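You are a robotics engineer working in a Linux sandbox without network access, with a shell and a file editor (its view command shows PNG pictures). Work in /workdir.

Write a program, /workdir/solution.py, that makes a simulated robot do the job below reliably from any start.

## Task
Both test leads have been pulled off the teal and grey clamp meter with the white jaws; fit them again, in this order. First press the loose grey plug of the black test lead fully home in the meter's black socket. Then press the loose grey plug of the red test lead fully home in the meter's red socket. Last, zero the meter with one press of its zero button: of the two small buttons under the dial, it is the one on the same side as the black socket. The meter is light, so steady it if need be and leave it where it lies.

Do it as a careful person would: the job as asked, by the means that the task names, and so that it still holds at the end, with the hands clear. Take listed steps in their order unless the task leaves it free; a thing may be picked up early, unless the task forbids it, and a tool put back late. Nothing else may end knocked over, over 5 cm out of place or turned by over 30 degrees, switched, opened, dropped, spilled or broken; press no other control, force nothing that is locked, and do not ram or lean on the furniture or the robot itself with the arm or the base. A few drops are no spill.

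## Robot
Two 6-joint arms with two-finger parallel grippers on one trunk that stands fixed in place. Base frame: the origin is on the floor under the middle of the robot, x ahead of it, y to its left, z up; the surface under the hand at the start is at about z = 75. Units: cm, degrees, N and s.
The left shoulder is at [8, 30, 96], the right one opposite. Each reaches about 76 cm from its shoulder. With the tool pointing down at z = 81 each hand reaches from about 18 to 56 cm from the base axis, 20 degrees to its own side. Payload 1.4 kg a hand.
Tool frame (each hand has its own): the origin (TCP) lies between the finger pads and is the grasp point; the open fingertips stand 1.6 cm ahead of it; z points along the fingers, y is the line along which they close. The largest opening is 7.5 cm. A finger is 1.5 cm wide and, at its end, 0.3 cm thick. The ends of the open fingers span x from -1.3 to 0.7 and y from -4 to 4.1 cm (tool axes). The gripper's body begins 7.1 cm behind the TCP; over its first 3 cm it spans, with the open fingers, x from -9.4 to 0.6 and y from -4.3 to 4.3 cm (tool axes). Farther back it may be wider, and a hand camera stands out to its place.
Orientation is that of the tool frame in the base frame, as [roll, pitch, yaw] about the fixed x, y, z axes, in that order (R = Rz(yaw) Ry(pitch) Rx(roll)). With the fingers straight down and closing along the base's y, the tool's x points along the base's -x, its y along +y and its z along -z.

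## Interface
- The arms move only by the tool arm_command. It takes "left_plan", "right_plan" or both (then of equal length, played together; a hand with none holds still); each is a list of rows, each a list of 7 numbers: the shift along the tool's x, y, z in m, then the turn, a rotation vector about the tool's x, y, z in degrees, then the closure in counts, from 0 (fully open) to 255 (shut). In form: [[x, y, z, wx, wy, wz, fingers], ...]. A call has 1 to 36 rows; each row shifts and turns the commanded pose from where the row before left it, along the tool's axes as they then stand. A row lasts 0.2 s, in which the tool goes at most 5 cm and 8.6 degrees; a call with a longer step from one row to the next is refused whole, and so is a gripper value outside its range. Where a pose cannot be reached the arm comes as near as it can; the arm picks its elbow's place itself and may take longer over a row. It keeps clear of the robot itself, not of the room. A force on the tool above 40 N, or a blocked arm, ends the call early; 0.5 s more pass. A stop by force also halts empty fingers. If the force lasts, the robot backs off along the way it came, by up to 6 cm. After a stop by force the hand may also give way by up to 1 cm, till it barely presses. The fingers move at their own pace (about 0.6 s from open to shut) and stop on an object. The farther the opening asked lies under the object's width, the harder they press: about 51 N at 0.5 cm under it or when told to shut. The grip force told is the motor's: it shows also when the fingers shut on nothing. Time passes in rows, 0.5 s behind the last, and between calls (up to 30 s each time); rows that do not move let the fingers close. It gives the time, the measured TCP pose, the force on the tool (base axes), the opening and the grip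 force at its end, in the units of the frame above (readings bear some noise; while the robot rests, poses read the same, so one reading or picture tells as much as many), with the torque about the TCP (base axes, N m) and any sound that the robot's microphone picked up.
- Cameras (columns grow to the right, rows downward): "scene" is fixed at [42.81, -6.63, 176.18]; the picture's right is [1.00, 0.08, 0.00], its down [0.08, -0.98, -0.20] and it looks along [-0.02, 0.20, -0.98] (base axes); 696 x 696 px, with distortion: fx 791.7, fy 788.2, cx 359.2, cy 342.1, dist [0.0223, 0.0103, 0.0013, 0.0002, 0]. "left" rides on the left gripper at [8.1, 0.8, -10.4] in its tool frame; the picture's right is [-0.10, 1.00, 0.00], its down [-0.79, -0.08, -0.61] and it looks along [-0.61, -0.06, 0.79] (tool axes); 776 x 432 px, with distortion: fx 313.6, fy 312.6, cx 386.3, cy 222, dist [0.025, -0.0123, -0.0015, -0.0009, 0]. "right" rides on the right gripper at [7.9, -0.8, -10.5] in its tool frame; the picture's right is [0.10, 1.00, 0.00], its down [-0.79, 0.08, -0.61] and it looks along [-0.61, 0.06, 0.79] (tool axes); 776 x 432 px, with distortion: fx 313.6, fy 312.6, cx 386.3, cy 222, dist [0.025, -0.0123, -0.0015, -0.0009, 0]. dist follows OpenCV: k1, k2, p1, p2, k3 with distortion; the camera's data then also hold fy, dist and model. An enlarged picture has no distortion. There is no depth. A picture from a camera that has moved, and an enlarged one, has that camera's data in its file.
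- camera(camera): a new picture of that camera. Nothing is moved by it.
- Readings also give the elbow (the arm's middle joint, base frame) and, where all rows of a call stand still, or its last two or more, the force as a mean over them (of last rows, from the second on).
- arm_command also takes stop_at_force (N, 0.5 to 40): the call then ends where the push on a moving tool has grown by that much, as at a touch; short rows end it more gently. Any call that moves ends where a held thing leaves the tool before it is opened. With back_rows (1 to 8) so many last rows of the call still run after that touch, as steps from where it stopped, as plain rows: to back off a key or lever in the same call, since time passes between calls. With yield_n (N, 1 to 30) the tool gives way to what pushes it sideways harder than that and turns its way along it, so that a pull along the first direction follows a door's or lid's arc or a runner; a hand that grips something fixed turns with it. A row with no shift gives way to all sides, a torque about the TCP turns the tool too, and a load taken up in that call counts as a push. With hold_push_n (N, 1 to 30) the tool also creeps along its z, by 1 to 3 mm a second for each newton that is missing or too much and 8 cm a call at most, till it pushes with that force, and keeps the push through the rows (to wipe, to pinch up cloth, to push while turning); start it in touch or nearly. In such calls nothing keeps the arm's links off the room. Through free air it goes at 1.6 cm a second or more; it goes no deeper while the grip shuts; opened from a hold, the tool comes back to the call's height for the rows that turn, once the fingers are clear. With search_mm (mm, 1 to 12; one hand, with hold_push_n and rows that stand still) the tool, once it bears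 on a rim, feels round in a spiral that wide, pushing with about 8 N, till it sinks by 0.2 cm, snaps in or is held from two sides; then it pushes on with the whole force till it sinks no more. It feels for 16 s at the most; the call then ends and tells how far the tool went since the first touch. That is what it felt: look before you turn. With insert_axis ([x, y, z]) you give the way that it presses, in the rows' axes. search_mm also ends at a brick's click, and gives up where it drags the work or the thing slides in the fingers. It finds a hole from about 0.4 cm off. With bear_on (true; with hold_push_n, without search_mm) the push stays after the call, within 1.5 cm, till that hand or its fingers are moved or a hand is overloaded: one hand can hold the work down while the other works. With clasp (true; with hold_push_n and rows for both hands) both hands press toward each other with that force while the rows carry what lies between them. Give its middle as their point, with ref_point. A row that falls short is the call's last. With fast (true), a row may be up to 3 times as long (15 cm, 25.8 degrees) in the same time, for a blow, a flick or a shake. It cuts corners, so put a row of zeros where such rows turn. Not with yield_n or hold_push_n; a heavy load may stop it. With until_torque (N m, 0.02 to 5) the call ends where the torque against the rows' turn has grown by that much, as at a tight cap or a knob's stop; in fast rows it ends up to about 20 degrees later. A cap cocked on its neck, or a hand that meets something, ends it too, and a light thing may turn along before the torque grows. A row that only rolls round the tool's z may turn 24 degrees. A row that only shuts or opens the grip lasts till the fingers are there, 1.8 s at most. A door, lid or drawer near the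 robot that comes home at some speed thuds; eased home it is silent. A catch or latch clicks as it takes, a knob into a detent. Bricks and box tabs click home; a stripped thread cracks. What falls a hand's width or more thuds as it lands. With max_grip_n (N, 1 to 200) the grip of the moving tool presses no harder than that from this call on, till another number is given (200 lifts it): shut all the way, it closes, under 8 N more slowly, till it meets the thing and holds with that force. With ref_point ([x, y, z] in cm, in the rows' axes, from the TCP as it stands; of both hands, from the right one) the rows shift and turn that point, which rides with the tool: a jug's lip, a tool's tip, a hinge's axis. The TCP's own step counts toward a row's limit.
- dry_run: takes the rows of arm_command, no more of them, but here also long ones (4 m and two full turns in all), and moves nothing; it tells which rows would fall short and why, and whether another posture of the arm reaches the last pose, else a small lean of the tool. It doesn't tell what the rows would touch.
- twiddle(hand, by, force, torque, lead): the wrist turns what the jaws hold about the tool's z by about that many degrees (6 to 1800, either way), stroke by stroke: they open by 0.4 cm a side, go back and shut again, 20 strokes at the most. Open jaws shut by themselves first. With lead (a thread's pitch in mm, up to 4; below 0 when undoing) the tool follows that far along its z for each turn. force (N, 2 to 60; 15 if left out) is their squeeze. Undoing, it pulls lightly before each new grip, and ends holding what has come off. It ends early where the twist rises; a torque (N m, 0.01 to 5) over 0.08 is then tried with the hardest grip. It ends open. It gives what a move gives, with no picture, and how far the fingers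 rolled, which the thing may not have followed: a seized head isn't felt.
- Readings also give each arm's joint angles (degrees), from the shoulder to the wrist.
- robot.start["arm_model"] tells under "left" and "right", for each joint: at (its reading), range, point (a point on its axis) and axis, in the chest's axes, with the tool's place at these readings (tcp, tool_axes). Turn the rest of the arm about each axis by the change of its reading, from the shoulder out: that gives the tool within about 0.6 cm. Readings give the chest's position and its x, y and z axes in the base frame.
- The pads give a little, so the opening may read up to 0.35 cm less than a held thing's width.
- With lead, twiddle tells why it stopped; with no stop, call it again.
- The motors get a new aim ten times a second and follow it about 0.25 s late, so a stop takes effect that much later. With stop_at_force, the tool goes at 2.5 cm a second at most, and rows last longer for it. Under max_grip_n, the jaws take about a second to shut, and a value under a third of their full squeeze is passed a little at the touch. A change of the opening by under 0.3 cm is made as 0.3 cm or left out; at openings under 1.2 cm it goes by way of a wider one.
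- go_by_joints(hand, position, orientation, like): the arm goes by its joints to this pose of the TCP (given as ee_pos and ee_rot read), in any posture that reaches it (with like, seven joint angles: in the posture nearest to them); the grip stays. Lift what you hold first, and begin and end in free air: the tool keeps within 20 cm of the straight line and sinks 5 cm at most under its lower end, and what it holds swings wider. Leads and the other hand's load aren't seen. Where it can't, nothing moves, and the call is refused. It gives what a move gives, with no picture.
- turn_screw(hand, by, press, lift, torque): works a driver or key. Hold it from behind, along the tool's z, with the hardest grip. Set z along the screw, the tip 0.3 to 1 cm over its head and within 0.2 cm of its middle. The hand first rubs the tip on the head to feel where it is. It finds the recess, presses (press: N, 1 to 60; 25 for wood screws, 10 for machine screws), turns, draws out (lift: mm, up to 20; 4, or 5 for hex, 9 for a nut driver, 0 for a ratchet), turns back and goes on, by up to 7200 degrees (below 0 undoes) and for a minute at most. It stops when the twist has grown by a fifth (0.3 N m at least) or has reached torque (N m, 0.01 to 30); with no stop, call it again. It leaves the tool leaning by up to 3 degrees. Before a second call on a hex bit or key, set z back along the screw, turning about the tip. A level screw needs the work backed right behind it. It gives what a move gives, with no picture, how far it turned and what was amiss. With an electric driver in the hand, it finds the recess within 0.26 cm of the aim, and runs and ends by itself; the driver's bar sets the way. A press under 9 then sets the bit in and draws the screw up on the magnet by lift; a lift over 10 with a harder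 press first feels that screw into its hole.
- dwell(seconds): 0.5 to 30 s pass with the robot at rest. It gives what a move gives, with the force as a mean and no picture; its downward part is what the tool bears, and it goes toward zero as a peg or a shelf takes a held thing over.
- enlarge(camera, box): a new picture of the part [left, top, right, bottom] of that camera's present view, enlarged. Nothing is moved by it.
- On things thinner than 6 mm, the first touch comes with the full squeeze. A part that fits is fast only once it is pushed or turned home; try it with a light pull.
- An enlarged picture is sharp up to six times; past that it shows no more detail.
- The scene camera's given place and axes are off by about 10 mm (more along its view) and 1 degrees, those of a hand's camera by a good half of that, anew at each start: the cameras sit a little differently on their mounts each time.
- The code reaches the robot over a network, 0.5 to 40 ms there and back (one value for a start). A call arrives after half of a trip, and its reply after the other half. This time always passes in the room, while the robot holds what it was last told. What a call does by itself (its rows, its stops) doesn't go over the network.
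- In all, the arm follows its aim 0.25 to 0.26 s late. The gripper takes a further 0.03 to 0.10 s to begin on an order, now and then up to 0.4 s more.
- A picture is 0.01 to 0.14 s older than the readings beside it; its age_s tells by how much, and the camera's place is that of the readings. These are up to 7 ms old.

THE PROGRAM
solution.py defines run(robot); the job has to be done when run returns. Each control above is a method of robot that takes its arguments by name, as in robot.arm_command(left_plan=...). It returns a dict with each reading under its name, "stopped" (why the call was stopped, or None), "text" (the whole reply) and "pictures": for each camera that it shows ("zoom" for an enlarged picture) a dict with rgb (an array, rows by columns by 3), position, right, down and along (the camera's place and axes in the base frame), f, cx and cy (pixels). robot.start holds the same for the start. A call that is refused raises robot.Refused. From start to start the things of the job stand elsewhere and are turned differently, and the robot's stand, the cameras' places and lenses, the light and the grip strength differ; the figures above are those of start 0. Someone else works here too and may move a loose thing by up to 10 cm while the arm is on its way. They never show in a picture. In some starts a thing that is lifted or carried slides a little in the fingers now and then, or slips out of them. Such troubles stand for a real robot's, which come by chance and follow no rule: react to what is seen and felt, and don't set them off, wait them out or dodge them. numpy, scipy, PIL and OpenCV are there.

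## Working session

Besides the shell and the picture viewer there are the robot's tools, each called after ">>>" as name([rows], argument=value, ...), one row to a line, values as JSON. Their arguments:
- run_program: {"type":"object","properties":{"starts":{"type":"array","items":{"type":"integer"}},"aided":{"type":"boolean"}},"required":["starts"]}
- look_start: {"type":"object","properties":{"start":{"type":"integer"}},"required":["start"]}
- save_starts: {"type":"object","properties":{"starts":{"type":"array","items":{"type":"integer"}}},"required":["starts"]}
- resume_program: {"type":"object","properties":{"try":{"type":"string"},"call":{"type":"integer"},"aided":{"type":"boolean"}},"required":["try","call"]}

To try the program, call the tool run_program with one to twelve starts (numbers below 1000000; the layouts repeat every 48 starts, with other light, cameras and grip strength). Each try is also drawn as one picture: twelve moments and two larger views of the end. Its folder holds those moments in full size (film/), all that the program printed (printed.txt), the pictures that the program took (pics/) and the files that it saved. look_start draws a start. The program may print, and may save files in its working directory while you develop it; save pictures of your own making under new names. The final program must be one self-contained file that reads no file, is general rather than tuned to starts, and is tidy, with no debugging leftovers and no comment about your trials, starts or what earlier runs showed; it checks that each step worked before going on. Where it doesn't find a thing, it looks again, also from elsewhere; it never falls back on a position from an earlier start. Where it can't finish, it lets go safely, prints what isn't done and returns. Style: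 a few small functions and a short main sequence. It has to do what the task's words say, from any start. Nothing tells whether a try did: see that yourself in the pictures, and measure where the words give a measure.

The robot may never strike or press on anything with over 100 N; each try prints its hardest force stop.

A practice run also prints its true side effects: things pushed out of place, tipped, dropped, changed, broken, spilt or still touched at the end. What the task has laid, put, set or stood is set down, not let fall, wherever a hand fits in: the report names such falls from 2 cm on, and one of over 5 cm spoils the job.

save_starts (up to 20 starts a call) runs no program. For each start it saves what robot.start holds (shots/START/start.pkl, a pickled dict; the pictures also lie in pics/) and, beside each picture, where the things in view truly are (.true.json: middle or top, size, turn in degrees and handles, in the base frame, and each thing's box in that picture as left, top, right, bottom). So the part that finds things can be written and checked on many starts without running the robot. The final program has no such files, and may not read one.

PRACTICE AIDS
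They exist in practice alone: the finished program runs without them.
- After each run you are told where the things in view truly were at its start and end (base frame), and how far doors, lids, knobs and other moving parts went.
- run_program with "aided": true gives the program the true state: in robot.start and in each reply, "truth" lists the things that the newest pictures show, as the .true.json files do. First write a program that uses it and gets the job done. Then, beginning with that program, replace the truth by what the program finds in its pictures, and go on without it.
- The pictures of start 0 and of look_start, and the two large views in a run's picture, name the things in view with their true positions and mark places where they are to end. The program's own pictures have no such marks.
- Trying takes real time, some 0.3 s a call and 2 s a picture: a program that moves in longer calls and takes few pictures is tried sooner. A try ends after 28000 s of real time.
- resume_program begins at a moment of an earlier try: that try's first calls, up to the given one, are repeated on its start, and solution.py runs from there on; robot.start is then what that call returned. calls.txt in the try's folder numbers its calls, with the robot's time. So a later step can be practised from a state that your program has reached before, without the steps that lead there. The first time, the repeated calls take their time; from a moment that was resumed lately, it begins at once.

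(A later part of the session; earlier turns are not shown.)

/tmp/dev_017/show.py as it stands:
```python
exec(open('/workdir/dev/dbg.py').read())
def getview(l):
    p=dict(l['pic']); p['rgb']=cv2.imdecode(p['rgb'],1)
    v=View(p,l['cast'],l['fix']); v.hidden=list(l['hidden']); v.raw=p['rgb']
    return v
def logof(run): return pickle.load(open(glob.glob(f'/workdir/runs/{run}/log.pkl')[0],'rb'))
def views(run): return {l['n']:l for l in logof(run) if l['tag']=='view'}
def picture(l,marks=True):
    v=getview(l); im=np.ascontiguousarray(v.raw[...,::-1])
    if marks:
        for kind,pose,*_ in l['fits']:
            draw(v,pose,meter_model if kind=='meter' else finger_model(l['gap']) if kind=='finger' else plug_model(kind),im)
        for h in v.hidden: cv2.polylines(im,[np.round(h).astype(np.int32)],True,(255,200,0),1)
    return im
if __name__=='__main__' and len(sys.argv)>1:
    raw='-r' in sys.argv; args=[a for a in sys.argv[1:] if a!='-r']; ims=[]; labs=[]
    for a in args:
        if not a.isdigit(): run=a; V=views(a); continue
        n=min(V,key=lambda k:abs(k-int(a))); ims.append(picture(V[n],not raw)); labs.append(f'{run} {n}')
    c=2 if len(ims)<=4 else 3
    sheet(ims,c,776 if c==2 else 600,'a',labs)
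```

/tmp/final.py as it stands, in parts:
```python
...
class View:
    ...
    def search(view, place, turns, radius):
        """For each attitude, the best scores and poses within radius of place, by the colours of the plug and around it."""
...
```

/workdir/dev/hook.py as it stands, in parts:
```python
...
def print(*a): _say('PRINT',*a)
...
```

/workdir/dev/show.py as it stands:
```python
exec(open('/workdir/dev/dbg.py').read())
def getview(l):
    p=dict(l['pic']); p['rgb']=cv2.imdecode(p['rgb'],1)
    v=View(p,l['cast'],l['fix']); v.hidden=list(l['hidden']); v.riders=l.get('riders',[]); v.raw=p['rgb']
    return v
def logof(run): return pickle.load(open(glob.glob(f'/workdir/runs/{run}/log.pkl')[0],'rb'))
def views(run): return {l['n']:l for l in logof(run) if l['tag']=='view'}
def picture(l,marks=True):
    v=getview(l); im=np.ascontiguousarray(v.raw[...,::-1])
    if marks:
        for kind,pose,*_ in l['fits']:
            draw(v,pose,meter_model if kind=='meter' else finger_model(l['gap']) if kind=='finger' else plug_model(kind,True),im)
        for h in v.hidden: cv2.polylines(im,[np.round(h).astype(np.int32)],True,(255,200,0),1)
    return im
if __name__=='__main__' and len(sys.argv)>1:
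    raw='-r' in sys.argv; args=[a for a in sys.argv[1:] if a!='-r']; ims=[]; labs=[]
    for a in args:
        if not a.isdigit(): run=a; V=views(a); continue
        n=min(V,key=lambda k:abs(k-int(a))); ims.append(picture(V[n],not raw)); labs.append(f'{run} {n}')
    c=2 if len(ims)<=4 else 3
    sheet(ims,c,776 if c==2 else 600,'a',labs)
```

View /workdir/viz/a.png

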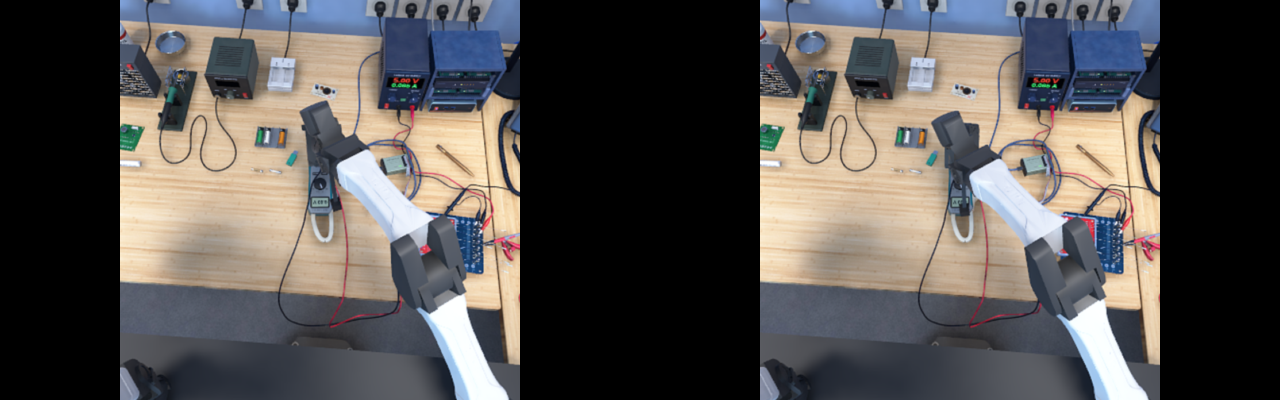

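```bash
cd /workdir; awk '($1>=130 && $1<=150) || ($1>=192 && $1<=194) || ($1>=282 && $1<=293)' runs/018_start5/log.txt | grep -v 'fit scene' | cut -c1-230 | sed 's/  */ /g'; awk '$1>=28 && $1<=34' runs/018_start5/log.txt | cut -c1-130| sed 's/  */ /g'; cat dev/t20.py; cat dev/dbg.py
```

```text
130 206.4 PLUG red [35.43 -4.3 75.04] z[-0.09 0.09 0.99] h170 anchor [-25.84 -5.26] free inf ease 42 lacks -inf spots 186
131 222.2 move r 15 [33.5 -0.64 83.95] h-11 t40 r-4 lag [-0.3 0.32 0.28] F [-0.4 -1. 1.2] gap 2.56 lee1
132 222.2 fit right red [34.03 -1.27 75.33] z[-0.05 -0. 1. ] h167 0.90 104 moved [-0.47 -0.14 -1.06] 6
132 222.2 GRASP right seat [34.03 -1.27 75.33] z[-0.05 -0. 1. ] h167 cost 18.2 flip 1 h-13 t38 r1 right 0
132 222.2 settle [-0.34 -0.36 -4.41] 6.5
133 234.2 move r 9 [33.43 -0.77 79.89] h-13 t38 r1 lag [-0.5 -0.03 -0.06] F [0. 0.1 1.3] gap 2.56 lee-1
134 234.2 fit right red [33.93 -1.6 75.42] z[-0.1 0.01 1. ] h166 0.89 106 moved [-0.11 -0.33 0.09] 3
134 234.2 settle [-0.46 -0.68 -0.27] 2.4
135 236.2 move r 7 [32.92 -1.42 79.6 ] h-13 t40 r1 lag [-0.5 -0.03 -0.05] F [-0.1 0.8 0.7] gap 2.56 lee-2
136 236.2 fit right red [33.91 -1.61 75.45] z[-0.1 0. 0.99] h167 0.84 102 moved [-0.02 -0.01 0.03] 0
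136 236.2 nudge [ 0.19 -0.03 -2.25]
137 238.8 move r 9 [33.04 -1.45 77.26] h-14 t41 r1 lag [-0.48 -0.07 0.01] F [0.1 0.2 0.7] gap 2.56 lee-2
138 240.1 move r 3 [33.03 -1.54 77.19] h-14 t41 r1 lag [-0.47 0.02 0.08] F [-0.1 -0.8 1.9] gap 1.01 lee-2
138 240.1 TAKEN 1.01
139 241.2 text right hand out of reach, approached as far as the arm can: row 3 (row 3: the arm would meet the robot's body; short by 1.0 cm and 0.0 degrees)
139 241.2 PRINT Starting this step again: the right arm has stopped, as a pose is out of reach.
139 241.2 BEGIN lay_down
140 244.9 move r 13 [35.65 1.9 82.45] h46 t35 r-0 lag [0.35 0.1 0.13] F [-3.1 -2.5 -2.5] gap 0.97 lee20
140 244.9 settle [ 0.36 0.11 -3.86] 0.5
141 247.0 move r 8 [36.75 2.54 80.02] h47 t37 r0 lag [-0.38 -0.41 -1.3 ] F [-0.2 -1. 2.4] gap 0.97 lee21
141 247.0 nudge [-0. -0. -0.6]
142 248.2 move r 3 [36.66 2.45 79.32] h47 t37 r0 lag [-0.29 -0.32 -1.21] F [-1.5 -1.6 1.6] gap 0.97 lee21
142 248.2 nudge [-0. -0. -0.6]
143 249.3 move r 3 [36.71 2.55 78.78] h47 t37 r0 lag [-0.34 -0.42 -1.28] F [ 1.1 -1.1 2.8] gap 0.97 lee21
143 249.3 nudge [-0. -0. -0.6]
144 250.4 move r 3 [36.7 2.52 78.06] h47 t37 r0 lag [-0.32 -0.38 -1.16] F [ 0. -0.6 1.6] gap 0.97 lee21
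144 250.4 nudge [-0. -0. -0.6]
145 251.5 move r 3 [36.75 2.6 77.57] h47 t37 r0 lag [-0.37 -0.46 -1.28] F [-0.8 -0.6 2.6] gap 0.97 lee21
145 251.5 nudge [-0. -0. -0.6]
146 252.6 move r 3 [36.77 2.61 77.52] h47 t37 r0 lag [-0.39 -0.47 -1.84] F [-1.5 -1.8 6.2] gap 0.97 lee21
146 252.6 DONE lay_down
147 253.9 move r 3 [36.8 2.75 77.36] h47 t37 r0 lag [-0.42 -0.61 -1.68] F [-2.8 -4. 5.5] gap 1.76 lee21
148 255.4 move r 5 [36.31 2.08 80.64] h47 t36 r0 lag [0.07 0.06 0.04] F [ 0.8 -1.2 -2.3] gap 1.76 lee21
149 259.3 move r 17 [ 25.14 -45. 93.9 ] h-35 t16 r1 lag [-0.14 0. 0.1 ] F [ 3. -1. 0.9] gap 1.76 lee15
150 259.3 SURVEY [61.64 -4.16 78.1 ] z[-0.01 0.08 1. ] h23 ['black'] False
192 335.2 PLUG red [34.84 -4.81 75.09] z[-0.16 0.21 0.96] h-177 anchor [-25.01 -5.46] free inf ease 30 lacks -inf spots 186
193 358.2 text right hand out of reach, approached as far as the arm can: row 15 (row 15: the arm would meet the robot's body; short by 0.8 cm and 1.0 degrees)
193 358.2 PRINT Starting this step again: the right arm has stopped, as a pose is out of reach.
194 361.7 move r 15 [ 24.93 -45. 93.67] h-35 t15 r-0 lag [0.07 0. 0.33] F [ 2.9 -1.1 -2.4] gap 2.84 lee15
282 518.2 PLUG red [35.56 -1.47 75.05] z[-0.14 0.07 0.99] h-164 anchor [-25.65 -5.2 ] free inf ease 16 lacks -inf spots 185
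283 541.0 move r 16 [32.39 0.97 82.93] h16 t41 r-6 lag [0.16 0.35 0.2 ] F [-0.2 -2.8 1. ] gap 2.56 lee-2
284 541.0 fit right red [33.84 1.33 75.69] z[-0.07 0.01 1. ] h-167 0.92 129 moved [-0.44 0.35 0.35] 6
285 553.6 move r 16 [ 25.07 -45.09 94.08] h-35 t16 r-1 lag [-0.07 0.09 -0.08] F [1.2 0.2 0.4] gap 2.56 lee15
286 557.3 move l 16 [33.42 0.51 84.13] h13 t7 r0 lag [ 0.68 -0.83 -0.66] F [-2.9 4.2 -0.8] gap 2.56 lee22
287 557.3 fit left red [34.77 -0.38 75.28] z[-0.16 0.06 0.99] h-166 0.78 147 moved [ 0.2 0.02 -0.32] 6
288 573.5 move l 16 [25.05 45.29 95.6 ] h35 t14 r2 lag [-0.05 -0.29 -1.6 ] F [3.8 1. 0.2] gap 2.56 lee15
289 577.2 move r 16 [31.81 1.18 83.01] h13 t42 r-6 lag [0.17 0.48 0.44] F [-0.7 -5.9 0.2] gap 2.56 lee-4
290 577.2 fit right red [33.84 1.37 75.62] z[-0.08 0. 1. ] h-167 0.92 123 moved [ 0. 0.05 -0.07] 6
291 591.4 move r 16 [ 24.99 -45.08 93.95] h-35 t15 r-1 lag [0.01 0.08 0.05] F [ 3.5 -0.8 0.3] gap 2.56 lee15
292 595.1 move l 16 [33.66 0.24 83.83] h13 t7 r0 lag [ 0.63 -0.57 -0.68] F [-4.6 5.7 -0.9] gap 2.56 lee21
293 595.1 fit left red [34.67 -0.42 75.28] z[-0.12 0.08 0.99] h-167 0.83 147 moved [-0.1 -0.03 0. ] 5
293 595.1 PRINT Starting this step again: the plug looks different from every side.
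 28 42.5 fit left black [52.79 16.65 75.23] z[-0.11 -0.08 0.99] h-177 0.83 92 moved [ 0.21 -0. -0.08] 1
 28 42.5 nudge [ 0.38 0.11 -2.35]
 29 45.4 move l 10 [51.49 16.54 77.29] h3 t46 r4 lag [-0.04 0.11 -0.38] F [-0.6 -0.4 0.8] gap 2.56 lee48
 30 46.7 move l 3 [51.67 16.44 77.42] h3 t46 r4 lag [-0.22 0.21 -0.51] F [ 0.1 -0.5 1.6] gap 1.01 lee48
 30 46.7 TAKEN 1.01
 31 47.8 move l 3 [50.45 16.71 79.84] h3 t46 r4 lag [-0.19 -0.12 0.27] F [ 6.7 -1.2 -3.9] gap 1.08 lee46
 32 47.8 fit left black [51.38 16.93 77.66] z[-0.11 -0.07 0.99] h-178 0.75 42 moved [-0.36 -0. -0.13] 1
 32 47.8 fit left black [51.36 16.93 77.66] z[-0.11 -0.07 0.99] h-178 0.74 41 moved [-0.01 -0. 0. ] 0
 33 50.0 move l 4 [48.84 16.43 84.36] h2 t46 r4 lag [-0.25 0.09 0.23] F [ 5. -1.6 -2.4] gap 0.97 lee44
 34 50.0 fit left black [50.22 16.73 81.98] z[-0.11 -0.07 0.99] h-178 0.38 22 moved [ 0.45 0.09 -0.2 ] 0
 34 50.0 fit left black [50.44 16.73 82.03] z[-0.28 -0.09 0.96] h-179 0.87 39 moved [0.22 0. 0.05] 10
 34 50.0 PRINT Starting this step again: the socket is out of reach with this grasp.
 34 50.0 BEGIN lay_down
# offline planner over all layouts
exec(open('/workdir/dev/dbg.py').read())
S={**pickle.load(open('dev/scene0.pkl','rb')),**pickle.load(open('dev/scene1.pkl','rb'))}
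class B:
    def __init__(s,m): s.meter=m; s.seated={}
    def seated_solids(s): return [x for c,seat in s.seated.items() for x in plug_solids(c,s.meter@seat)]
    def doubt(s,k,T): return 0
def tl(T): return np.degrees(np.arcsin(-T[2,0]))
for s in map(int,sys.argv[1:]):
    q,cast,o=S[s]; v=View(q,cast,np.eye(4)); b=B(o['meter']); line=f'{s:2d}'; t0=time.time()
    for c in PLUGS:
        P=o[c].copy(); P[2,3]+=TABLE-apply(P,THE_PLUG[c].corners)[:,2].min(); lead=read_lead(v,c,P,b.meter); b.hindrance=hindrance(b) if c=='black' else 0
        sol=meter_solids(b.meter)+b.seated_solids(); line+=f' | {c[0]} l{angle(P[:3,2],Z):.0f} e{lead.ease:.0f}'; sides=list(SHOULDER); nb=None
        if lead.free<99: line+=f' PIN{lead.free:.0f}/{lacking(c,lead):.0f}'
        sides=[choose_puller(b,c,P,lead)] if lacking(c,lead)>0 else list(SHOULDER)
        G=grasps(b,sides,c,P,lead,sol)
        if not G: line+=' NONE'; continue
        g=G[0]; line+=f' {g.cost:.0f} {g.side[0]} {g.sequel[:4]} t{tl(P@g.tool):.0f} r{degrees_between(g.tool,g.shut):.0f}'; side=g.side; held=inv(g.shut); st=heading_of(P@g.shut)[None]+lead.ease
        if lacking(c,lead)>0:
            cost,hold,wait,sh=choose_pull(b,side,c,held,shifted(P,first_lift(P,lead)),lead); line+=f' PULL {cost:.0f} x{hold[0,3]:.0f} turn{degrees_between(wait,P@g.shut):.0f} {sh[:3,3].round()}'
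        if g.sequel=='hand over':
            cost,pl,take=choose_meeting(b,g.side,c,held,lead); side=OTHER[side]; held=inv(take); st=None; line+=f' M{cost:.0f} f{int(take[0,0]>0)}'
        cost,seat=cheapest(*seat_costs(b,side,c,held[None],lead,st)); b.seated[c]=seat
        line+=f' seat {cost:.0f} y{bearing(seat[:3,0]):.0f} t{tl(b.meter@seat@inv(held)):.0f} L{lead_costs(c,lead,seat[None])[0]:.0f}'
    cost,p,side=min(((*choose_press(b,sd),sd) for sd in SHOULDER),key=lambda t:t[0])
    print(line,f'| z {cost:.0f} {side[0]} t{tl(b.meter@p):.0f} {time.time()-t0:.0f}s',flush=True)
import pickle,json,time,sys,glob
for n in ('p1_geom','p2_shapes','p3_vision','p4_arm','p5_plan','sheet'): exec(open(f'/workdir/dev/{n}.py').read())
np.set_printoptions(precision=2, suppress=True, linewidth=170)
def load(p):
    j=json.load(open(p+'.json')); j={k:(np.array(v) if isinstance(v,list) else v) for k,v in j.items()}; j['rgb']=cv2.imread(p+'.png')[...,::-1].copy(); return j
def undist(p):
    K=np.array([[p['f'],0,p['cx']],[0,p['fy'],p['cy']],[0,0,1]]); K2=K.copy(); K2[1,1]=p['f']
    q=dict(p); q['rgb']=cv2.undistort(p['rgb'],K,np.array(p['dist']),None,K2); return q
def pose_of(r,hand): return frame(r[hand+'_ee_pos'],Rotation.from_euler('xyz',r[hand+'_ee_rot'],degrees=True).as_matrix())
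def draw(view,pose,model,im=None,reach=3):
    if im is None: im=np.ascontiguousarray(np.clip(view.rgb[...,::-1]*165,0,255).astype(np.uint8))
    f=match(view,pose,model,reach)
    if f is None: return im
    P,N,E,W=f; uv=view.project(apply(pose,P)); m=abs(((uv-E)*N).sum(1))
    for p,w,e in zip(uv,W,m): cv2.circle(im,(int(p[0]*16),int(p[1]*16)),18,(0,255,0) if w>.5 and e<1.3 else (0,0,255),-1,cv2.LINE_AA,4)
    return im

def bundle(items,params,free,make,model_of,install,reaches=(5,4,3,2.5,2.5),dof=6,prior=None,sig=None):
    """items: [view,pose,key]; make(params,key)->parts; install(params) sets globals"""
    from scipy.sparse import lil_matrix
    p0=dict(params)
    for reach in reaches:
        install(params); D=[]
        for v,pose,key in items:
            TRACE.clear(); f=match(v,pose,model_of(key),reach); D.append((f,list(TRACE)))
        def res(x,raw=False):
            p=dict(params); p.update(zip(free,x[:len(free)])); out=[]; cache={}
            for i,((v,pose,key),(f,tr)) in enumerate(zip(items,D)):
                if key not in cache: cache[key]=make(p,key)
                parts=cache[key]; s=np.zeros(6); s[:dof]=x[len(free)+dof*i:len(free)+dof*i+dof]
                P=np.vstack([parts[n][a]*(1-w)+parts[n][b]*w for n,a,b,w in tr])
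                m=((v.project(apply(pose@frame(s[:3],turn(s[3:]*10)),P))-f[2])*f[1]).sum(1)
                out.append(m[f[3]>.5] if raw else np.sqrt(f[3]*np.log1p((m/max(reach/4,.5))**2))*np.sign(m))
            if not raw: out.append([(p[k]-p0[k])/(sig or {}).get(k,0.3) for k in free])
            return np.concatenate(out)
        x0=np.r_[[params[k] for k in free],np.zeros(dof*len(items))]
        r=least_squares(res,x0,method='lm',max_nfev=15*len(x0))
        x=r.x; e=res(x,True); params.update(zip(free,map(float,x[:len(free)])))
        for i,it in enumerate(items):
            s=np.zeros(6); s[:dof]=x[len(free)+dof*i:len(free)+dof*i+dof]; it[1]=it[1]@frame(s[:3],turn(s[3:]*10))
    install(params)
    sd=np.sqrt(np.diag(np.linalg.pinv(r.jac.T@r.jac)))[:len(free)]
    print('median miss',np.median(abs(e)),{k:(round(params[k],3),round(float(s),3)) for k,s in zip(free,sd)})
    return params
```

```bash
cd /workdir; cat dev/t31.py; python3 dev/t31.py 018 2>&1 | cut -c1-150 | head -60
```

```text
exec(open('/workdir/dev/show.py').read().replace("__name__=='__main__'","False"))
import re
def offs(V,n):
    ks=sorted(k for k in V if k<=n); 
    m=next(k for k in ks[::-1] if V[k]['fits'] and V[k]['fits'][-1][0]=='meter')
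    p=next(k for k in ks[::-1] if k<m and V[k]['fits'] and V[k]['fits'][-1][0] in PLUGS)
    meter=V[m]['fits'][-1][1]; c,plug,share,cnt,g=max(V[p]['fits'],key=lambda f:f[2]*f[3])
    if share<=0.6: plug=g
    loc=inv(meter)@plug; d=loc[:3,3]-SOCKETS[c]; eye=apply(inv(meter),getview(V[m]).position)-SOCKETS[c]
    s=unit(eye*[1,1,0]); l=np.cross(Z,s)
    return c,np.array([d@s,d@l,d[2]]),90-angle(eye,Z),angle(loc[:3,2],Z),loc[:3,0]@s,share,p,bearing(s)
for run in sorted(glob.glob('/workdir/runs/0*_start*')):
    run=run.split('/')[-1]
    if not any(run.startswith(a) for a in sys.argv[1:]): continue
    V=views(run); txt=open(f'/workdir/runs/{run}/log.txt').read().split('\n')
    for line in txt:
        m=re.match(r' *(\d+) +[\d.]+ (PRESS \w+|STOPPED.*blocked)',line)
        if m:
            try:
                c,d,el,ang,tail,share,p,b=offs(V,int(m[1])); h=offs(V,p-1)[1]
            except Exception as e: continue
            if int(m[1])-p<14 and d[2]<1: print(run[-8:],m[1],m[2][:11],V[p]['cam'][0],c,'hover',h,'touch',d,f'elev {el:.0f} ang {ang:.0f} tail {tail:.0f} from {b:.0f} sh {share:.2f}')
8_start0 57 PRESS True r black hover [ 0.1  -0.11  0.56] touch [0.03 0.03 0.28] elev 25 ang 0 tail -1 from -103 sh 0.62
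8_start0 112 STOPPED sto l red hover [0.02 0.05 0.69] touch [ 0.09 -0.    0.34] elev 32 ang 1 tail 1 from 172 sh 0.95
8_start0 113 PRESS True l red hover [0.02 0.05 0.69] touch [ 0.09 -0.    0.34] elev 32 ang 1 tail 1 from 172 sh 0.95
8_start1 49 PRESS True l black hover [0.1  0.02 0.59] touch [0.02 0.01 0.29] elev 36 ang 1 tail -1 from -20 sh 0.64
8_start1 94 PRESS True l red hover [ 0.06 -0.    0.51] touch [ 0.11 -0.01  0.35] elev 32 ang 1 tail -1 from -9 sh 0.52
_start10 58 STOPPED sto l black hover [-0.   -0.03  1.22] touch [ 0.01 -0.01  0.4 ] elev 19 ang 0 tail 1 from -27 sh 0.49
_start10 59 STOPPED sto l black hover [-0.   -0.03  1.22] touch [ 0.01 -0.01  0.4 ] elev 19 ang 0 tail 1 from -27 sh 0.49
_start10 60 PRESS False l black hover [-0.   -0.03  1.22] touch [ 0.01 -0.01  0.4 ] elev 19 ang 0 tail 1 from -27 sh 0.49
_start10 78 STOPPED sto l black hover [0.52 0.03 1.18] touch [ 0.45 -0.01  0.58] elev 19 ang 1 tail 1 from -29 sh 0.63
_start10 79 STOPPED sto l black hover [0.52 0.03 1.18] touch [ 0.45 -0.01  0.58] elev 19 ang 1 tail 1 from -29 sh 0.63
_start10 80 PRESS False l black hover [0.52 0.03 1.18] touch [ 0.45 -0.01  0.58] elev 19 ang 1 tail 1 from -29 sh 0.63
_start10 102 PRESS False l black hover [ 0.53 -0.07  0.83] touch [ 0.16 -0.02  0.43] elev 18 ang 1 tail 1 from -30 sh 0.59
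_start10 128 PRESS False l black hover [ 0.25 -0.06  0.95] touch [ 0.15 -0.02  0.47] elev 17 ang 1 tail 1 from -30 sh 0.59
_start10 157 STOPPED sto l black hover [-0.1  -0.07  1.16] touch [-0.08 -0.01  0.16] elev 16 ang 4 tail 1 from -17 sh 0.65
_start10 158 PRESS True l black hover [-0.1  -0.07  1.16] touch [-0.08 -0.01  0.16] elev 16 ang 4 tail 1 from -17 sh 0.65
_start10 224 STOPPED sto l red hover [ 0.03 -0.02  0.76] touch [-0.18 -0.22  0.42] elev 26 ang 1 tail -1 from -54 sh 0.53
_start10 225 STOPPED sto l red hover [ 0.03 -0.02  0.76] touch [-0.18 -0.22  0.42] elev 26 ang 1 tail -1 from -54 sh 0.53
_start10 226 PRESS False l red hover [ 0.03 -0.02  0.76] touch [-0.18 -0.22  0.42] elev 26 ang 1 tail -1 from -54 sh 0.53
_start10 245 STOPPED sto l red hover [ 0.51 -0.02  0.96] touch [0.44 0.03 0.29] elev 21 ang 3 tail -1 from -52 sh 0.56
_start10 246 PRESS True l red hover [ 0.51 -0.02  0.96] touch [0.44 0.03 0.29] elev 21 ang 3 tail -1 from -52 sh 0.56
_start11 106 STOPPED sto l black hover [ 0.01 -0.04  0.56] touch [0.11 0.03 0.33] elev 27 ang 1 tail -1 from 165 sh 0.76
_start11 107 PRESS False l black hover [ 0.01 -0.04  0.56] touch [0.11 0.03 0.33] elev 27 ang 1 tail -1 from 165 sh 0.76
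_start11 134 STOPPED sto l black hover [0.5  0.1  1.18] touch [0.27 0.14 0.56] elev 27 ang 1 tail -1 from 165 sh 0.88
_start11 135 PRESS True l black hover [0.5  0.1  1.18] touch [0.27 0.14 0.56] elev 27 ang 1 tail -1 from 165 sh 0.88
_start11 189 PRESS False r red hover [-0.01 -0.06  0.96] touch [-0.14  0.02  0.09] elev 29 ang 1 tail 1 from -110 sh 0.71
_start11 225 PRESS True r red hover [ 0.21 -0.08  0.82] touch [0.19 0.01 0.34] elev 28 ang 0 tail 1 from -110 sh 0.77
_start14 56 PRESS True r black hover [ 0.02 -0.05  0.91] touch [-0.02 -0.04  0.27] elev 37 ang 2 tail -1 from 12 sh 0.84
_start14 101 PRESS True r red hover [-0.05 -0.06  0.99] touch [0.08 0.03 0.34] elev 56 ang 1 tail -1 from 82 sh 0.83
_start15 51 STOPPED sto r black hover [-0.07  0.06  1.08] touch [ 0.02 -0.02  0.28] elev 25 ang 1 tail 1 from -177 sh 0.70
_start15 52 PRESS True r black hover [-0.07  0.06  1.08] touch [ 0.02 -0.02  0.28] elev 25 ang 1 tail 1 from -177 sh 0.70
_start15 159 PRESS False r red hover [0.03 0.06 0.94] touch [-0.77  0.05 -0.04] elev 32 ang 1 tail -1 from -169 sh 0.71
_start15 175 STOPPED sto r red hover [ 0.37 -0.05  1.25] touch [0.13 0.   0.34] elev 30 ang 1 tail -1 from -168 sh 0.75
_start15 176 STOPPED sto r red hover [ 0.37 -0.05  1.25] touch [0.13 0.   0.34] elev 30 ang 1 tail -1 from -168 sh 0.75
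_start15 177 PRESS True r red hover [ 0.37 -0.05  1.25] touch [0.13 0.   0.34] elev 30 ang 1 tail -1 from -168 sh 0.75
_start16 133 PRESS True l black hover [ 0.14 -0.03  0.59] touch [ 0.19 -0.03  0.36] elev 25 ang 1 tail -1 from -99 sh 0.67
_start16 193 PRESS False l red hover [0.06 0.04 0.8 ] touch [ 0.15 -0.03  0.14] elev 24 ang 2 tail 1 from -87 sh 0.77
_start16 214 PRESS True l red hover [ 0.25 -0.03  1.06] touch [ 0.38 -0.03  0.35] elev 24 ang 2 tail 1 from -87 sh 0.78
_start17 82 PRESS False r black hover [0.57 0.01 0.95] touch [0.29 0.02 0.4 ] elev 59 ang 2 tail -1 from -16 sh 0.28
_start17 107 PRESS False r black hover [ 0.61 -0.01  1.04] touch [0.18 0.03 0.17] elev 58 ang 0 tail -1 from -15 sh 0.29
_start17 126 PRESS False r black hover [-0.11  0.2   1.51] touch [ 0.16  0.08 -0.16] elev 59 ang 1 tail -1 from -16 sh 0.25
_start17 147 PRESS False r black hover [ 0.04 -0.06  1.02] touch [-0.02  0.02 -0.15] elev 58 ang 2 tail -1 from -24 sh 0.30
_start17 175 PRESS False r black hover [-0.04 -0.11  0.53] touch [-0.07 -0.   -0.29] elev 59 ang 1 tail -1 from -20 sh 0.31
_start17 194 PRESS False r black hover [-0.19 -0.04  0.89] touch [-0.22  0.   -0.51] elev 59 ang 1 tail -1 from -23 sh 0.22
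_start17 216 PRESS False r black hover [-0.2 -0.2  0.2] touch [-0.3  -0.11 -0.67] elev 59 ang 1 tail -1 from -21 sh 0.28
_start18 59 PRESS False r black hover [-0.08  0.    0.58] touch [-0.32 -0.14  0.28] elev 14 ang 1 tail -1 from 38 sh 0.61
8_start4 56 PRESS True l black hover [0.07 0.03 0.68] touch [-0.02  0.01  0.21] elev 45 ang 2 tail 1 from 178 sh 0.88
8_start4 102 PRESS True r red hover [0.03 0.04 0.91] touch [ 0.14 -0.08  0.41] elev 59 ang 1 tail -1 from 114 sh 0.73
8_start5 91 STOPPED sto l black hover [-0.42 -0.1   0.83] touch [0.16 0.02 0.35] elev 22 ang 1 tail 1 from 120 sh 0.43
8_start5 92 PRESS False l black hover [-0.42 -0.1   0.83] touch [0.16 0.02 0.35] elev 22 ang 1 tail 1 from 120 sh 0.43
8_start5 112 STOPPED sto l black hover [ 0.52 -0.09  1.04] touch [ 0.47 -0.1   0.13] elev 22 ang 1 tail 1 from 120 sh 0.47
8_start5 113 STOPPED sto l black hover [ 0.52 -0.09  1.04] touch [ 0.47 -0.1   0.13] elev 22 ang 1 tail 1 from 120 sh 0.47
8_start5 114 PRESS True l black hover [ 0.52 -0.09  1.04] touch [ 0.47 -0.1   0.13] elev 22 ang 1 tail 1 from 120 sh 0.47
8_start9 51 PRESS False r black hover [ 0.01 -0.06  0.86] touch [-0.33  0.03  0.25] elev 26 ang 2 tail 1 from 171 sh 0.74
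8_start9 65 PRESS False r black hover [ 0.42 -0.02  1.41] touch [ 0.06 -0.06 -0.05] elev 25 ang 2 tail 1 from 173 sh 0.72
8_start9 91 PRESS False r black hover [-0.22  0.08  0.69] touch [-0.75  0.04  0.  ] elev 24 ang 4 tail 1 from 170 sh 0.75
8_start9 121 STOPPED sto r black hover [ 0.14 -0.11  0.85] touch [-0.23  0.02  0.31] elev 27 ang 2 tail 1 from 171 sh 0.66
8_start9 122 PRESS True r black hover [ 0.14 -0.11  0.85] touch [-0.23  0.02  0.31] elev 27 ang 2 tail 1 from 171 sh 0.66
8_start9 172 STOPPED sto r red hover [ 0.04 -0.13  0.81] touch [-0.22 -0.06  0.09] elev 26 ang 0 tail 1 from -167 sh 0.66
8_start9 173 STOPPED sto r red hover [ 0.04 -0.13  0.81] touch [-0.22 -0.06  0.09] elev 26 ang 0 tail 1 from -167 sh 0.66
8_start9 174 PRESS False r red hover [ 0.04 -0.13  0.81] touch [-0.22 -0.06  0.09] elev 26 ang 0 tail 1 from -167 sh 0.66
```

```bash
cd /workdir; python3 - <<'EOF'
import re,glob
# best in-hand share per check while holding
for f in sorted(glob.glob('runs/018_*/log.txt')):
    held=False; out={}; 
    for l in open(f):
        w=l.split()
        if 'TAKEN' in l: held=True; out[int(w[0])]='|'
        if 'SURVEY' in l: held=False
        m=re.search(r'fit (left|right) (black|red) .* h-?\d+ (\d\.\d+) (\d+) moved',l)
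        if m and held: out[int(w[0])]=max(out.get(int(w[0]),0),float(m[3])) if out.get(int(w[0]))!='|' else '|'
    seg=[]; 
    for v in out.values():
        if v=='|': seg.append([])
        else: seg[-1].append(v)
    print(f[5:17],'  '.join(f'{s[0]:.2f}/{min(s):.2f}/{sorted(s)[len(s)//2]:.2f}' for s in seg if s))
EOF
```

```text
018_start0/l 0.81/0.60/0.79  0.74/0.69/0.89
018_start1/l 0.80/0.60/0.71  0.74/0.50/0.62
018_start10/ 0.66/0.49/0.60  0.84/0.70/0.90  0.70/0.42/0.63
018_start11/ 0.98/0.98/0.98  0.79/0.75/0.90  0.87/0.69/0.76
018_start14/ 0.80/0.80/0.89  0.92/0.83/0.94
018_start15/ 0.88/0.70/0.88  0.89/0.89/0.89  0.73/0.71/0.75
018_start16/ 0.77/0.77/0.77  0.98/0.77/0.96  0.81/0.63/0.80  0.87/0.57/0.76
018_start17/ 0.27/0.22/0.33
018_start18/ 0.62/0.60/0.83  0.86/0.86/0.86  0.90/0.78/0.90
018_start4/l 0.87/0.66/0.86  0.97/0.70/0.84
018_start5/l 0.75/0.75/0.87  0.73/0.49/0.55  0.98/0.98/0.98  0.97/0.97/0.97
018_start9/l 0.62/0.58/0.80  0.86/0.61/0.71
```

```bash
cd /workdir; f() { echo "-- $1"; awk -v a=$2 -v b=$3 '$1>=a && $1<=b' runs/018_start$1/log.txt | grep -E 'move [lr]|STOPPED|HEARD|PRESS' | cut -c1-125 | sed 's/  */ /g; s/: the arm.*//'; }; f 11 99 107; f 11 127 135; f 10 51 60; f 10 150 158; f 5 84 92;  f 5 105 114; f 9 186 194; f 10 218 226
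```

```text
-- 11
 99 167.6 move l 2 [56.28 -7.19 82.76] h-12 t40 r-8 lag [-0.18 0.05 -0.44] F [-4.9 3.7 -0.1] gap 0.99 lee18
102 169.3 move l 4 [56.24 -7.3 82.45] h-12 t40 r-8 lag [-0.09 -0.02 -0.99] F [-6.2 3.1 2.1] gap 0.99 lee18
105 173.3 move l 14 [56. -7.18 82.03] h-13 t39 r-8 lag [-4. 2.99 -5.95] F [-3.5 2. 6.8] gap 0.99 lee18
106 176.5 STOPPED stopped in row 11 (left hand)
107 177.2 move l 1 [56.4 -7.44 82.62] h-13 t40 r-8 lag [-0.16 0.14 -0.17] F [ 1.3 -1.2 0.3] gap 0.99 lee17
107 177.2 PRESS False
-- 11
127 193.7 move l 4 [56.04 -7.29 83.39] h-12 t39 r-8 lag [ 0.68 -0.37 0.8 ] F [ 5.1 -4.4 -0.4] gap 0.99 lee17
130 195.8 move l 6 [56.22 -7.42 82.76] h-12 t40 r-8 lag [ 0.64 -0.36 0.16] F [-0.9 0.8 1.4] gap 0.99 lee17
133 200.1 move l 16 [55.58 -7.19 81.74] h-12 t38 r-8 lag [-3.58 2.89 -5.38] F [ 2.2 -1.8 5.5] gap 0.99 lee18
134 203.3 STOPPED stopped in row 11 (left hand)
134 203.3 HEARD snap
135 204.1 move l 1 [55.97 -7.29 82.54] h-13 t39 r-8 lag [ 0.25 -0.13 0.22] F [-9.7 8.5 0.6] gap 0.99 lee17
135 204.1 PRESS True
-- 10
 54 95.0 move l 7 [64.3 0.73 80.46] h-24 t43 r0 lag [-0.26 0.32 -1.53] F [ 1.6 -0.2 3.4] gap 1.0 lee11
 58 104.9 STOPPED stopped in row 14 (left hand)
 59 111.3 STOPPED stopped in row 27 (left hand)
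 60 112.1 move l 1 [63.94 0.99 80.71] h-24 t42 r0 lag [ 0.36 -0.26 -0.25] F [ 5.3 -3. 0.5] gap 1.0 lee10
 60 112.1 PRESS False
-- 10
153 256.9 move l 6 [61.64 2.4 80.14] h-8 t45 r0 lag [ 0.48 -0.28 -0.61] F [ 1. -1.9 2.3] gap 1.0 lee23
157 265.4 STOPPED stopped in row 16 (left hand)
157 265.4 HEARD snap
158 266.1 move l 1 [61.57 2.33 80.45] h-8 t46 r-0 lag [ 0.07 0.07 -0.31] F [ 5. -3.2 -0.5] gap 1.0 lee23
158 266.1 PRESS True
-- 5
 86 143.8 move l 6 [60.45 -2.35 81.42] h-30 t42 r0 lag [-0.16 0.16 -1.76] F [-0.3 0.7 4.3] gap 0.97 lee17
 90 152.2 move l 13 [59.94 -2.09 80.99] h-31 t40 r0 lag [-4.09 2.46 -6.1 ] F [-0.4 0.7 8.5] gap 0.97 lee18
 91 155.6 STOPPED stopped in row 12 (left hand)
 92 156.3 move l 1 [60.43 -2.38 81.43] h-30 t42 r-0 lag [ 0.02 0.03 -0.01] F [ 1.2 -0.9 -0.4] gap 0.97 lee16
 92 156.3 PRESS False
-- 5
105 174.2 move l 3 [59.99 -1.84 82.07] h-31 t42 r1 lag [ 0.8 -0.32 0.11] F [-0.8 -0.4 2.4] gap 0.97 lee19
109 180.6 move l 5 [60.04 -1.93 81.07] h-31 t42 r0 lag [ 0.8 -0.35 -0.06] F [-1.9 -0.5 1.8] gap 0.97 lee19
112 186.8 STOPPED stopped in row 16 (left hand)
113 193.0 STOPPED stopped in row 26 (left hand)
113 193.0 HEARD snap
114 193.7 move l 1 [59.89 -1.93 81.27] h-31 t42 r0 lag [ 0.15 -0. -0.2 ] F [-9.9 6.3 0.4] gap 0.97 lee19
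114 193.7 PRESS True
-- 9
188 229.1 move r 5 [61.05 -9. 79.84] h25 t33 r1 lag [ 0.7 0.43 -0.76] F [ 0.9 -0.5 3.3] gap 0.97 lee21
191 234.3 move r 13 [60.74 -9.35 79.62] h24 t33 r1 lag [-4.07 -1.39 -4.93] F [5.7 2.1 7.9] gap 0.97 lee22
192 237.3 STOPPED stopped in row 10 (right hand)
193 243.7 STOPPED stopped in row 27 (right hand)
193 243.7 HEARD snap
194 244.5 move r 1 [60.88 -9.32 79.76] h24 t33 r1 lag [0.17 0.32 0.08] F [-11.4 -4.6 -0.5] gap 0.97 lee21
194 244.5 PRESS True
-- 10
220 389.0 move l 5 [62.66 4.3 79.82] h-44 t34 r2 lag [ 0.26 -0.12 -0.56] F [-4.8 1.6 2. ] gap 1.0 lee6
223 393.3 move l 13 [62.46 4.48 79.34] h-44 t34 r2 lag [-3.76 1.75 -5.05] F [ 9.4 -3.2 7.7] gap 1.0 lee6
224 396.3 STOPPED stopped in row 10 (left hand)
225 402.8 STOPPED stopped in row 27 (left hand)
226 403.6 move l 1 [61.83 4.58 79.53] h-44 t33 r1 lag [ 0.83 -0.28 0.29] F [-13.3 5.1 0.1] gap 1.0 lee5
226 403.6 PRESS False
```

```bash
cd /workdir; wc -l dev/p*.py dev/hook.py; cat dev/p1_geom.py dev/p2_shapes.py
```

```text
   95 dev/p1_geom.py
   55 dev/p2_shapes.py
  409 dev/p3_vision.py
  194 dev/p4_arm.py
  307 dev/p5_plan.py
  369 dev/p6_job.py
   74 dev/hook.py
 1503 total
"""Fits both test leads to the clamp meter, black before red, and then presses its zero button."""
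from contextlib import suppress
from itertools import product
from typing import Callable, NamedTuple

import cv2
import numpy as np
from scipy.optimize import least_squares, nnls
from scipy.spatial.transform import Rotation

X, Y, Z = np.eye(3)
inv, norm = np.linalg.inv, np.linalg.norm


class Trouble(Exception):
    """A step did not work this time."""


def need(value, trouble):
    if value is None or isinstance(value, (bool, np.bool_)) and not value:
        raise Trouble(trouble)
    return value


# ---------------------------------------------------------------- geometry (cm, degrees; poses may come in stacks)

def unit(v):
    return v / norm(v, axis=-1, keepdims=True)


def turn(vector):
    return Rotation.from_rotvec(np.reshape(vector, (-1, 3)), degrees=True).as_matrix().reshape(*np.shape(vector), 3)


def spin(degrees, axis):
    return turn(np.multiply.outer(degrees, axis))


def turn_of(R):
    return Rotation.from_matrix(R).as_rotvec(degrees=True)


def frame(origin=(0, 0, 0), R=np.eye(3)):
    T = np.zeros((*np.broadcast_shapes(np.shape(origin)[:-1], R.shape[:-2]), 4, 4))
    T[..., :3, :3], T[..., :3, 3], T[..., 3, 3] = R, origin, 1
    return T


def apply(T, points):
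    origin = T[..., :3, 3] if np.ndim(points) == 1 else T[..., None, :3, 3]
    return np.asarray(points, float) @ T[..., :3, :3].swapaxes(-1, -2) + origin


def shifted(T, by):
    return frame(T[..., :3, 3] + by, T[..., :3, :3])


def angle(a, b):
    return np.degrees(np.arccos(np.clip((unit(a) * unit(b)).sum(-1), -1, 1)))


def degrees_between(A, B):
    return np.degrees(np.arccos(np.clip(((A * B)[..., :3, :3].sum((-1, -2)) - 1) / 2, -1, 1)))


def bearing(v):
    return np.degrees(np.arctan2(v[..., 1], v[..., 0]))


def ramp(value, zero, one):
    return np.clip((value - zero) / (one - zero), 0, 1)


def grid(*axes):
    """Every combination of the values, one array for each axis."""
    return np.array(list(product(*axes)), float).T


def balls(points, radius=0.0):
    return np.concatenate([points, np.broadcast_to(radius, points.shape[:-1])[..., None]], -1)


def clearance(things, solids):
    """The gap between balls and solids, which are boxes with rounded edges: pose, lowest corner, highest corner, radius."""
    gaps = np.full(things.shape[:-2], np.inf)
    for pose, low, high, radius in solids:
        local = apply(inv(pose), things[..., :3])
        beyond = np.maximum(low - local, local - high)
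        gaps = np.minimum(gaps, (norm(np.maximum(beyond, 0), axis=-1) + np.minimum(beyond.max(-1), 0) - things[..., 3]).min(-1) - radius)
    return gaps


def apart(a, b):
    a, b = a[..., :, None, :], b[..., None, :, :]
    return (norm(a[..., :3] - b[..., :3], axis=-1) - a[..., 3] - b[..., 3]).min((-1, -2))


# ---------------------------------------------------------------- shapes, as sets of convex parts

def rings(profile, axis=Z, origin=(0, 0, 0)):
    """A turned part from (place along the axis, radius) pairs."""
    a = np.linspace(0, 2 * np.pi, 32, endpoint=False)[:, None]
    circle = np.cos(a) * Y + np.sin(a) * np.cross(axis, Y)
    return np.vstack([origin + s * axis + r * circle for s, r in profile])


def block(xs, ys, zs):
    return np.array(list(product(xs, ys, zs)), float)


def plug_parts(height, tail_height, neck, length):
    """Origin under the barrel, z up the barrel, x along the tail."""
    up = tail_height * Z
    return {"barrel": rings([(0, 0.35), (0.2, 0.55), (height - 0.229, 0.55), (height - 0.023, 0.416)]),
            "cap": rings([(height - 0.023, 0.416), (height, 0.416)]),
            "neck": rings([(0, 0.513), (neck, 0.513), (neck + 0.218, 0.394)], X, up),
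            "tail": rings([(neck + 0.218, 0.394), (length, 0.295)], X, up),
            "lead": rings([(length, 0.18), (length + 0.7, 0.18)], X, up)}


def finger_parts(gap):
    """Both fingers in the tool frame: the slim end of each, and its thick root."""
    def section(side, z, front, thickness):
        pad, rear = gap / 2 + 0.015 * (1.45 - z), -0.57 - 0.79 * (1.45 - z)
        return [(front, side * pad, z), (front, side * (pad + thickness), z), (rear, side * pad, z), (rear, side * (pad + 0.3), z)]

    parts = {}
    for side in (-1, 1):
        kink = section(side, -1.264, 0.705, 0.726)
        parts["end", side] = np.array(section(side, 1.45, 0.69, 0.288) + kink)
        parts["root", side] = np.array(kink + section(side, -3.15, 0.79, 1.392))
    return parts


TABLE = 75.0
PLUG_SIZES = {"black": (2.903, 2.38, 1.613, 3.24), "red": (1.591, 1.061, 2.066, 4.105)}
BODY = ("barrel", "neck", "tail")
PLUGS = {colour: plug_parts(*sizes) for colour, sizes in PLUG_SIZES.items()}

# The meter's origin is on its face between the sockets, with x toward the jaws and z out of the face.
SOCKETS = {"black": 0.99 * Y, "red": -1.21 * Y}
SEATED = 0.2
ZERO = np.array([3.5, 1.1, 0.146])
METER = {**{colour: rings([(0, 0.54), (0.08, 0.54)], Z, place) for colour, place in SOCKETS.items()},
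         "zero": block((3.15, 3.85), (0.305, 1.895), (0, 0.146)),
         "hold": block((3.15, 3.85), (-1.895, -0.305), (0, 0.146)),
         "dial": rings([(0, 1.627), (0.55, 1.627)], Z, 6.5 * X),
         "bezel": block((9.96, 13.05), (-2.4, 2.4), (0, 0.05)),
         "screen": block((10.3, 12.705), (-2.056, 2.056), (0.05,)),
         "panel": np.vstack([block((x,), (-y, y), (-0.155, 0)) for x, y in ((-1.26, 2.16), (4.09, 2.487), (13.5, 2.62))])}
```

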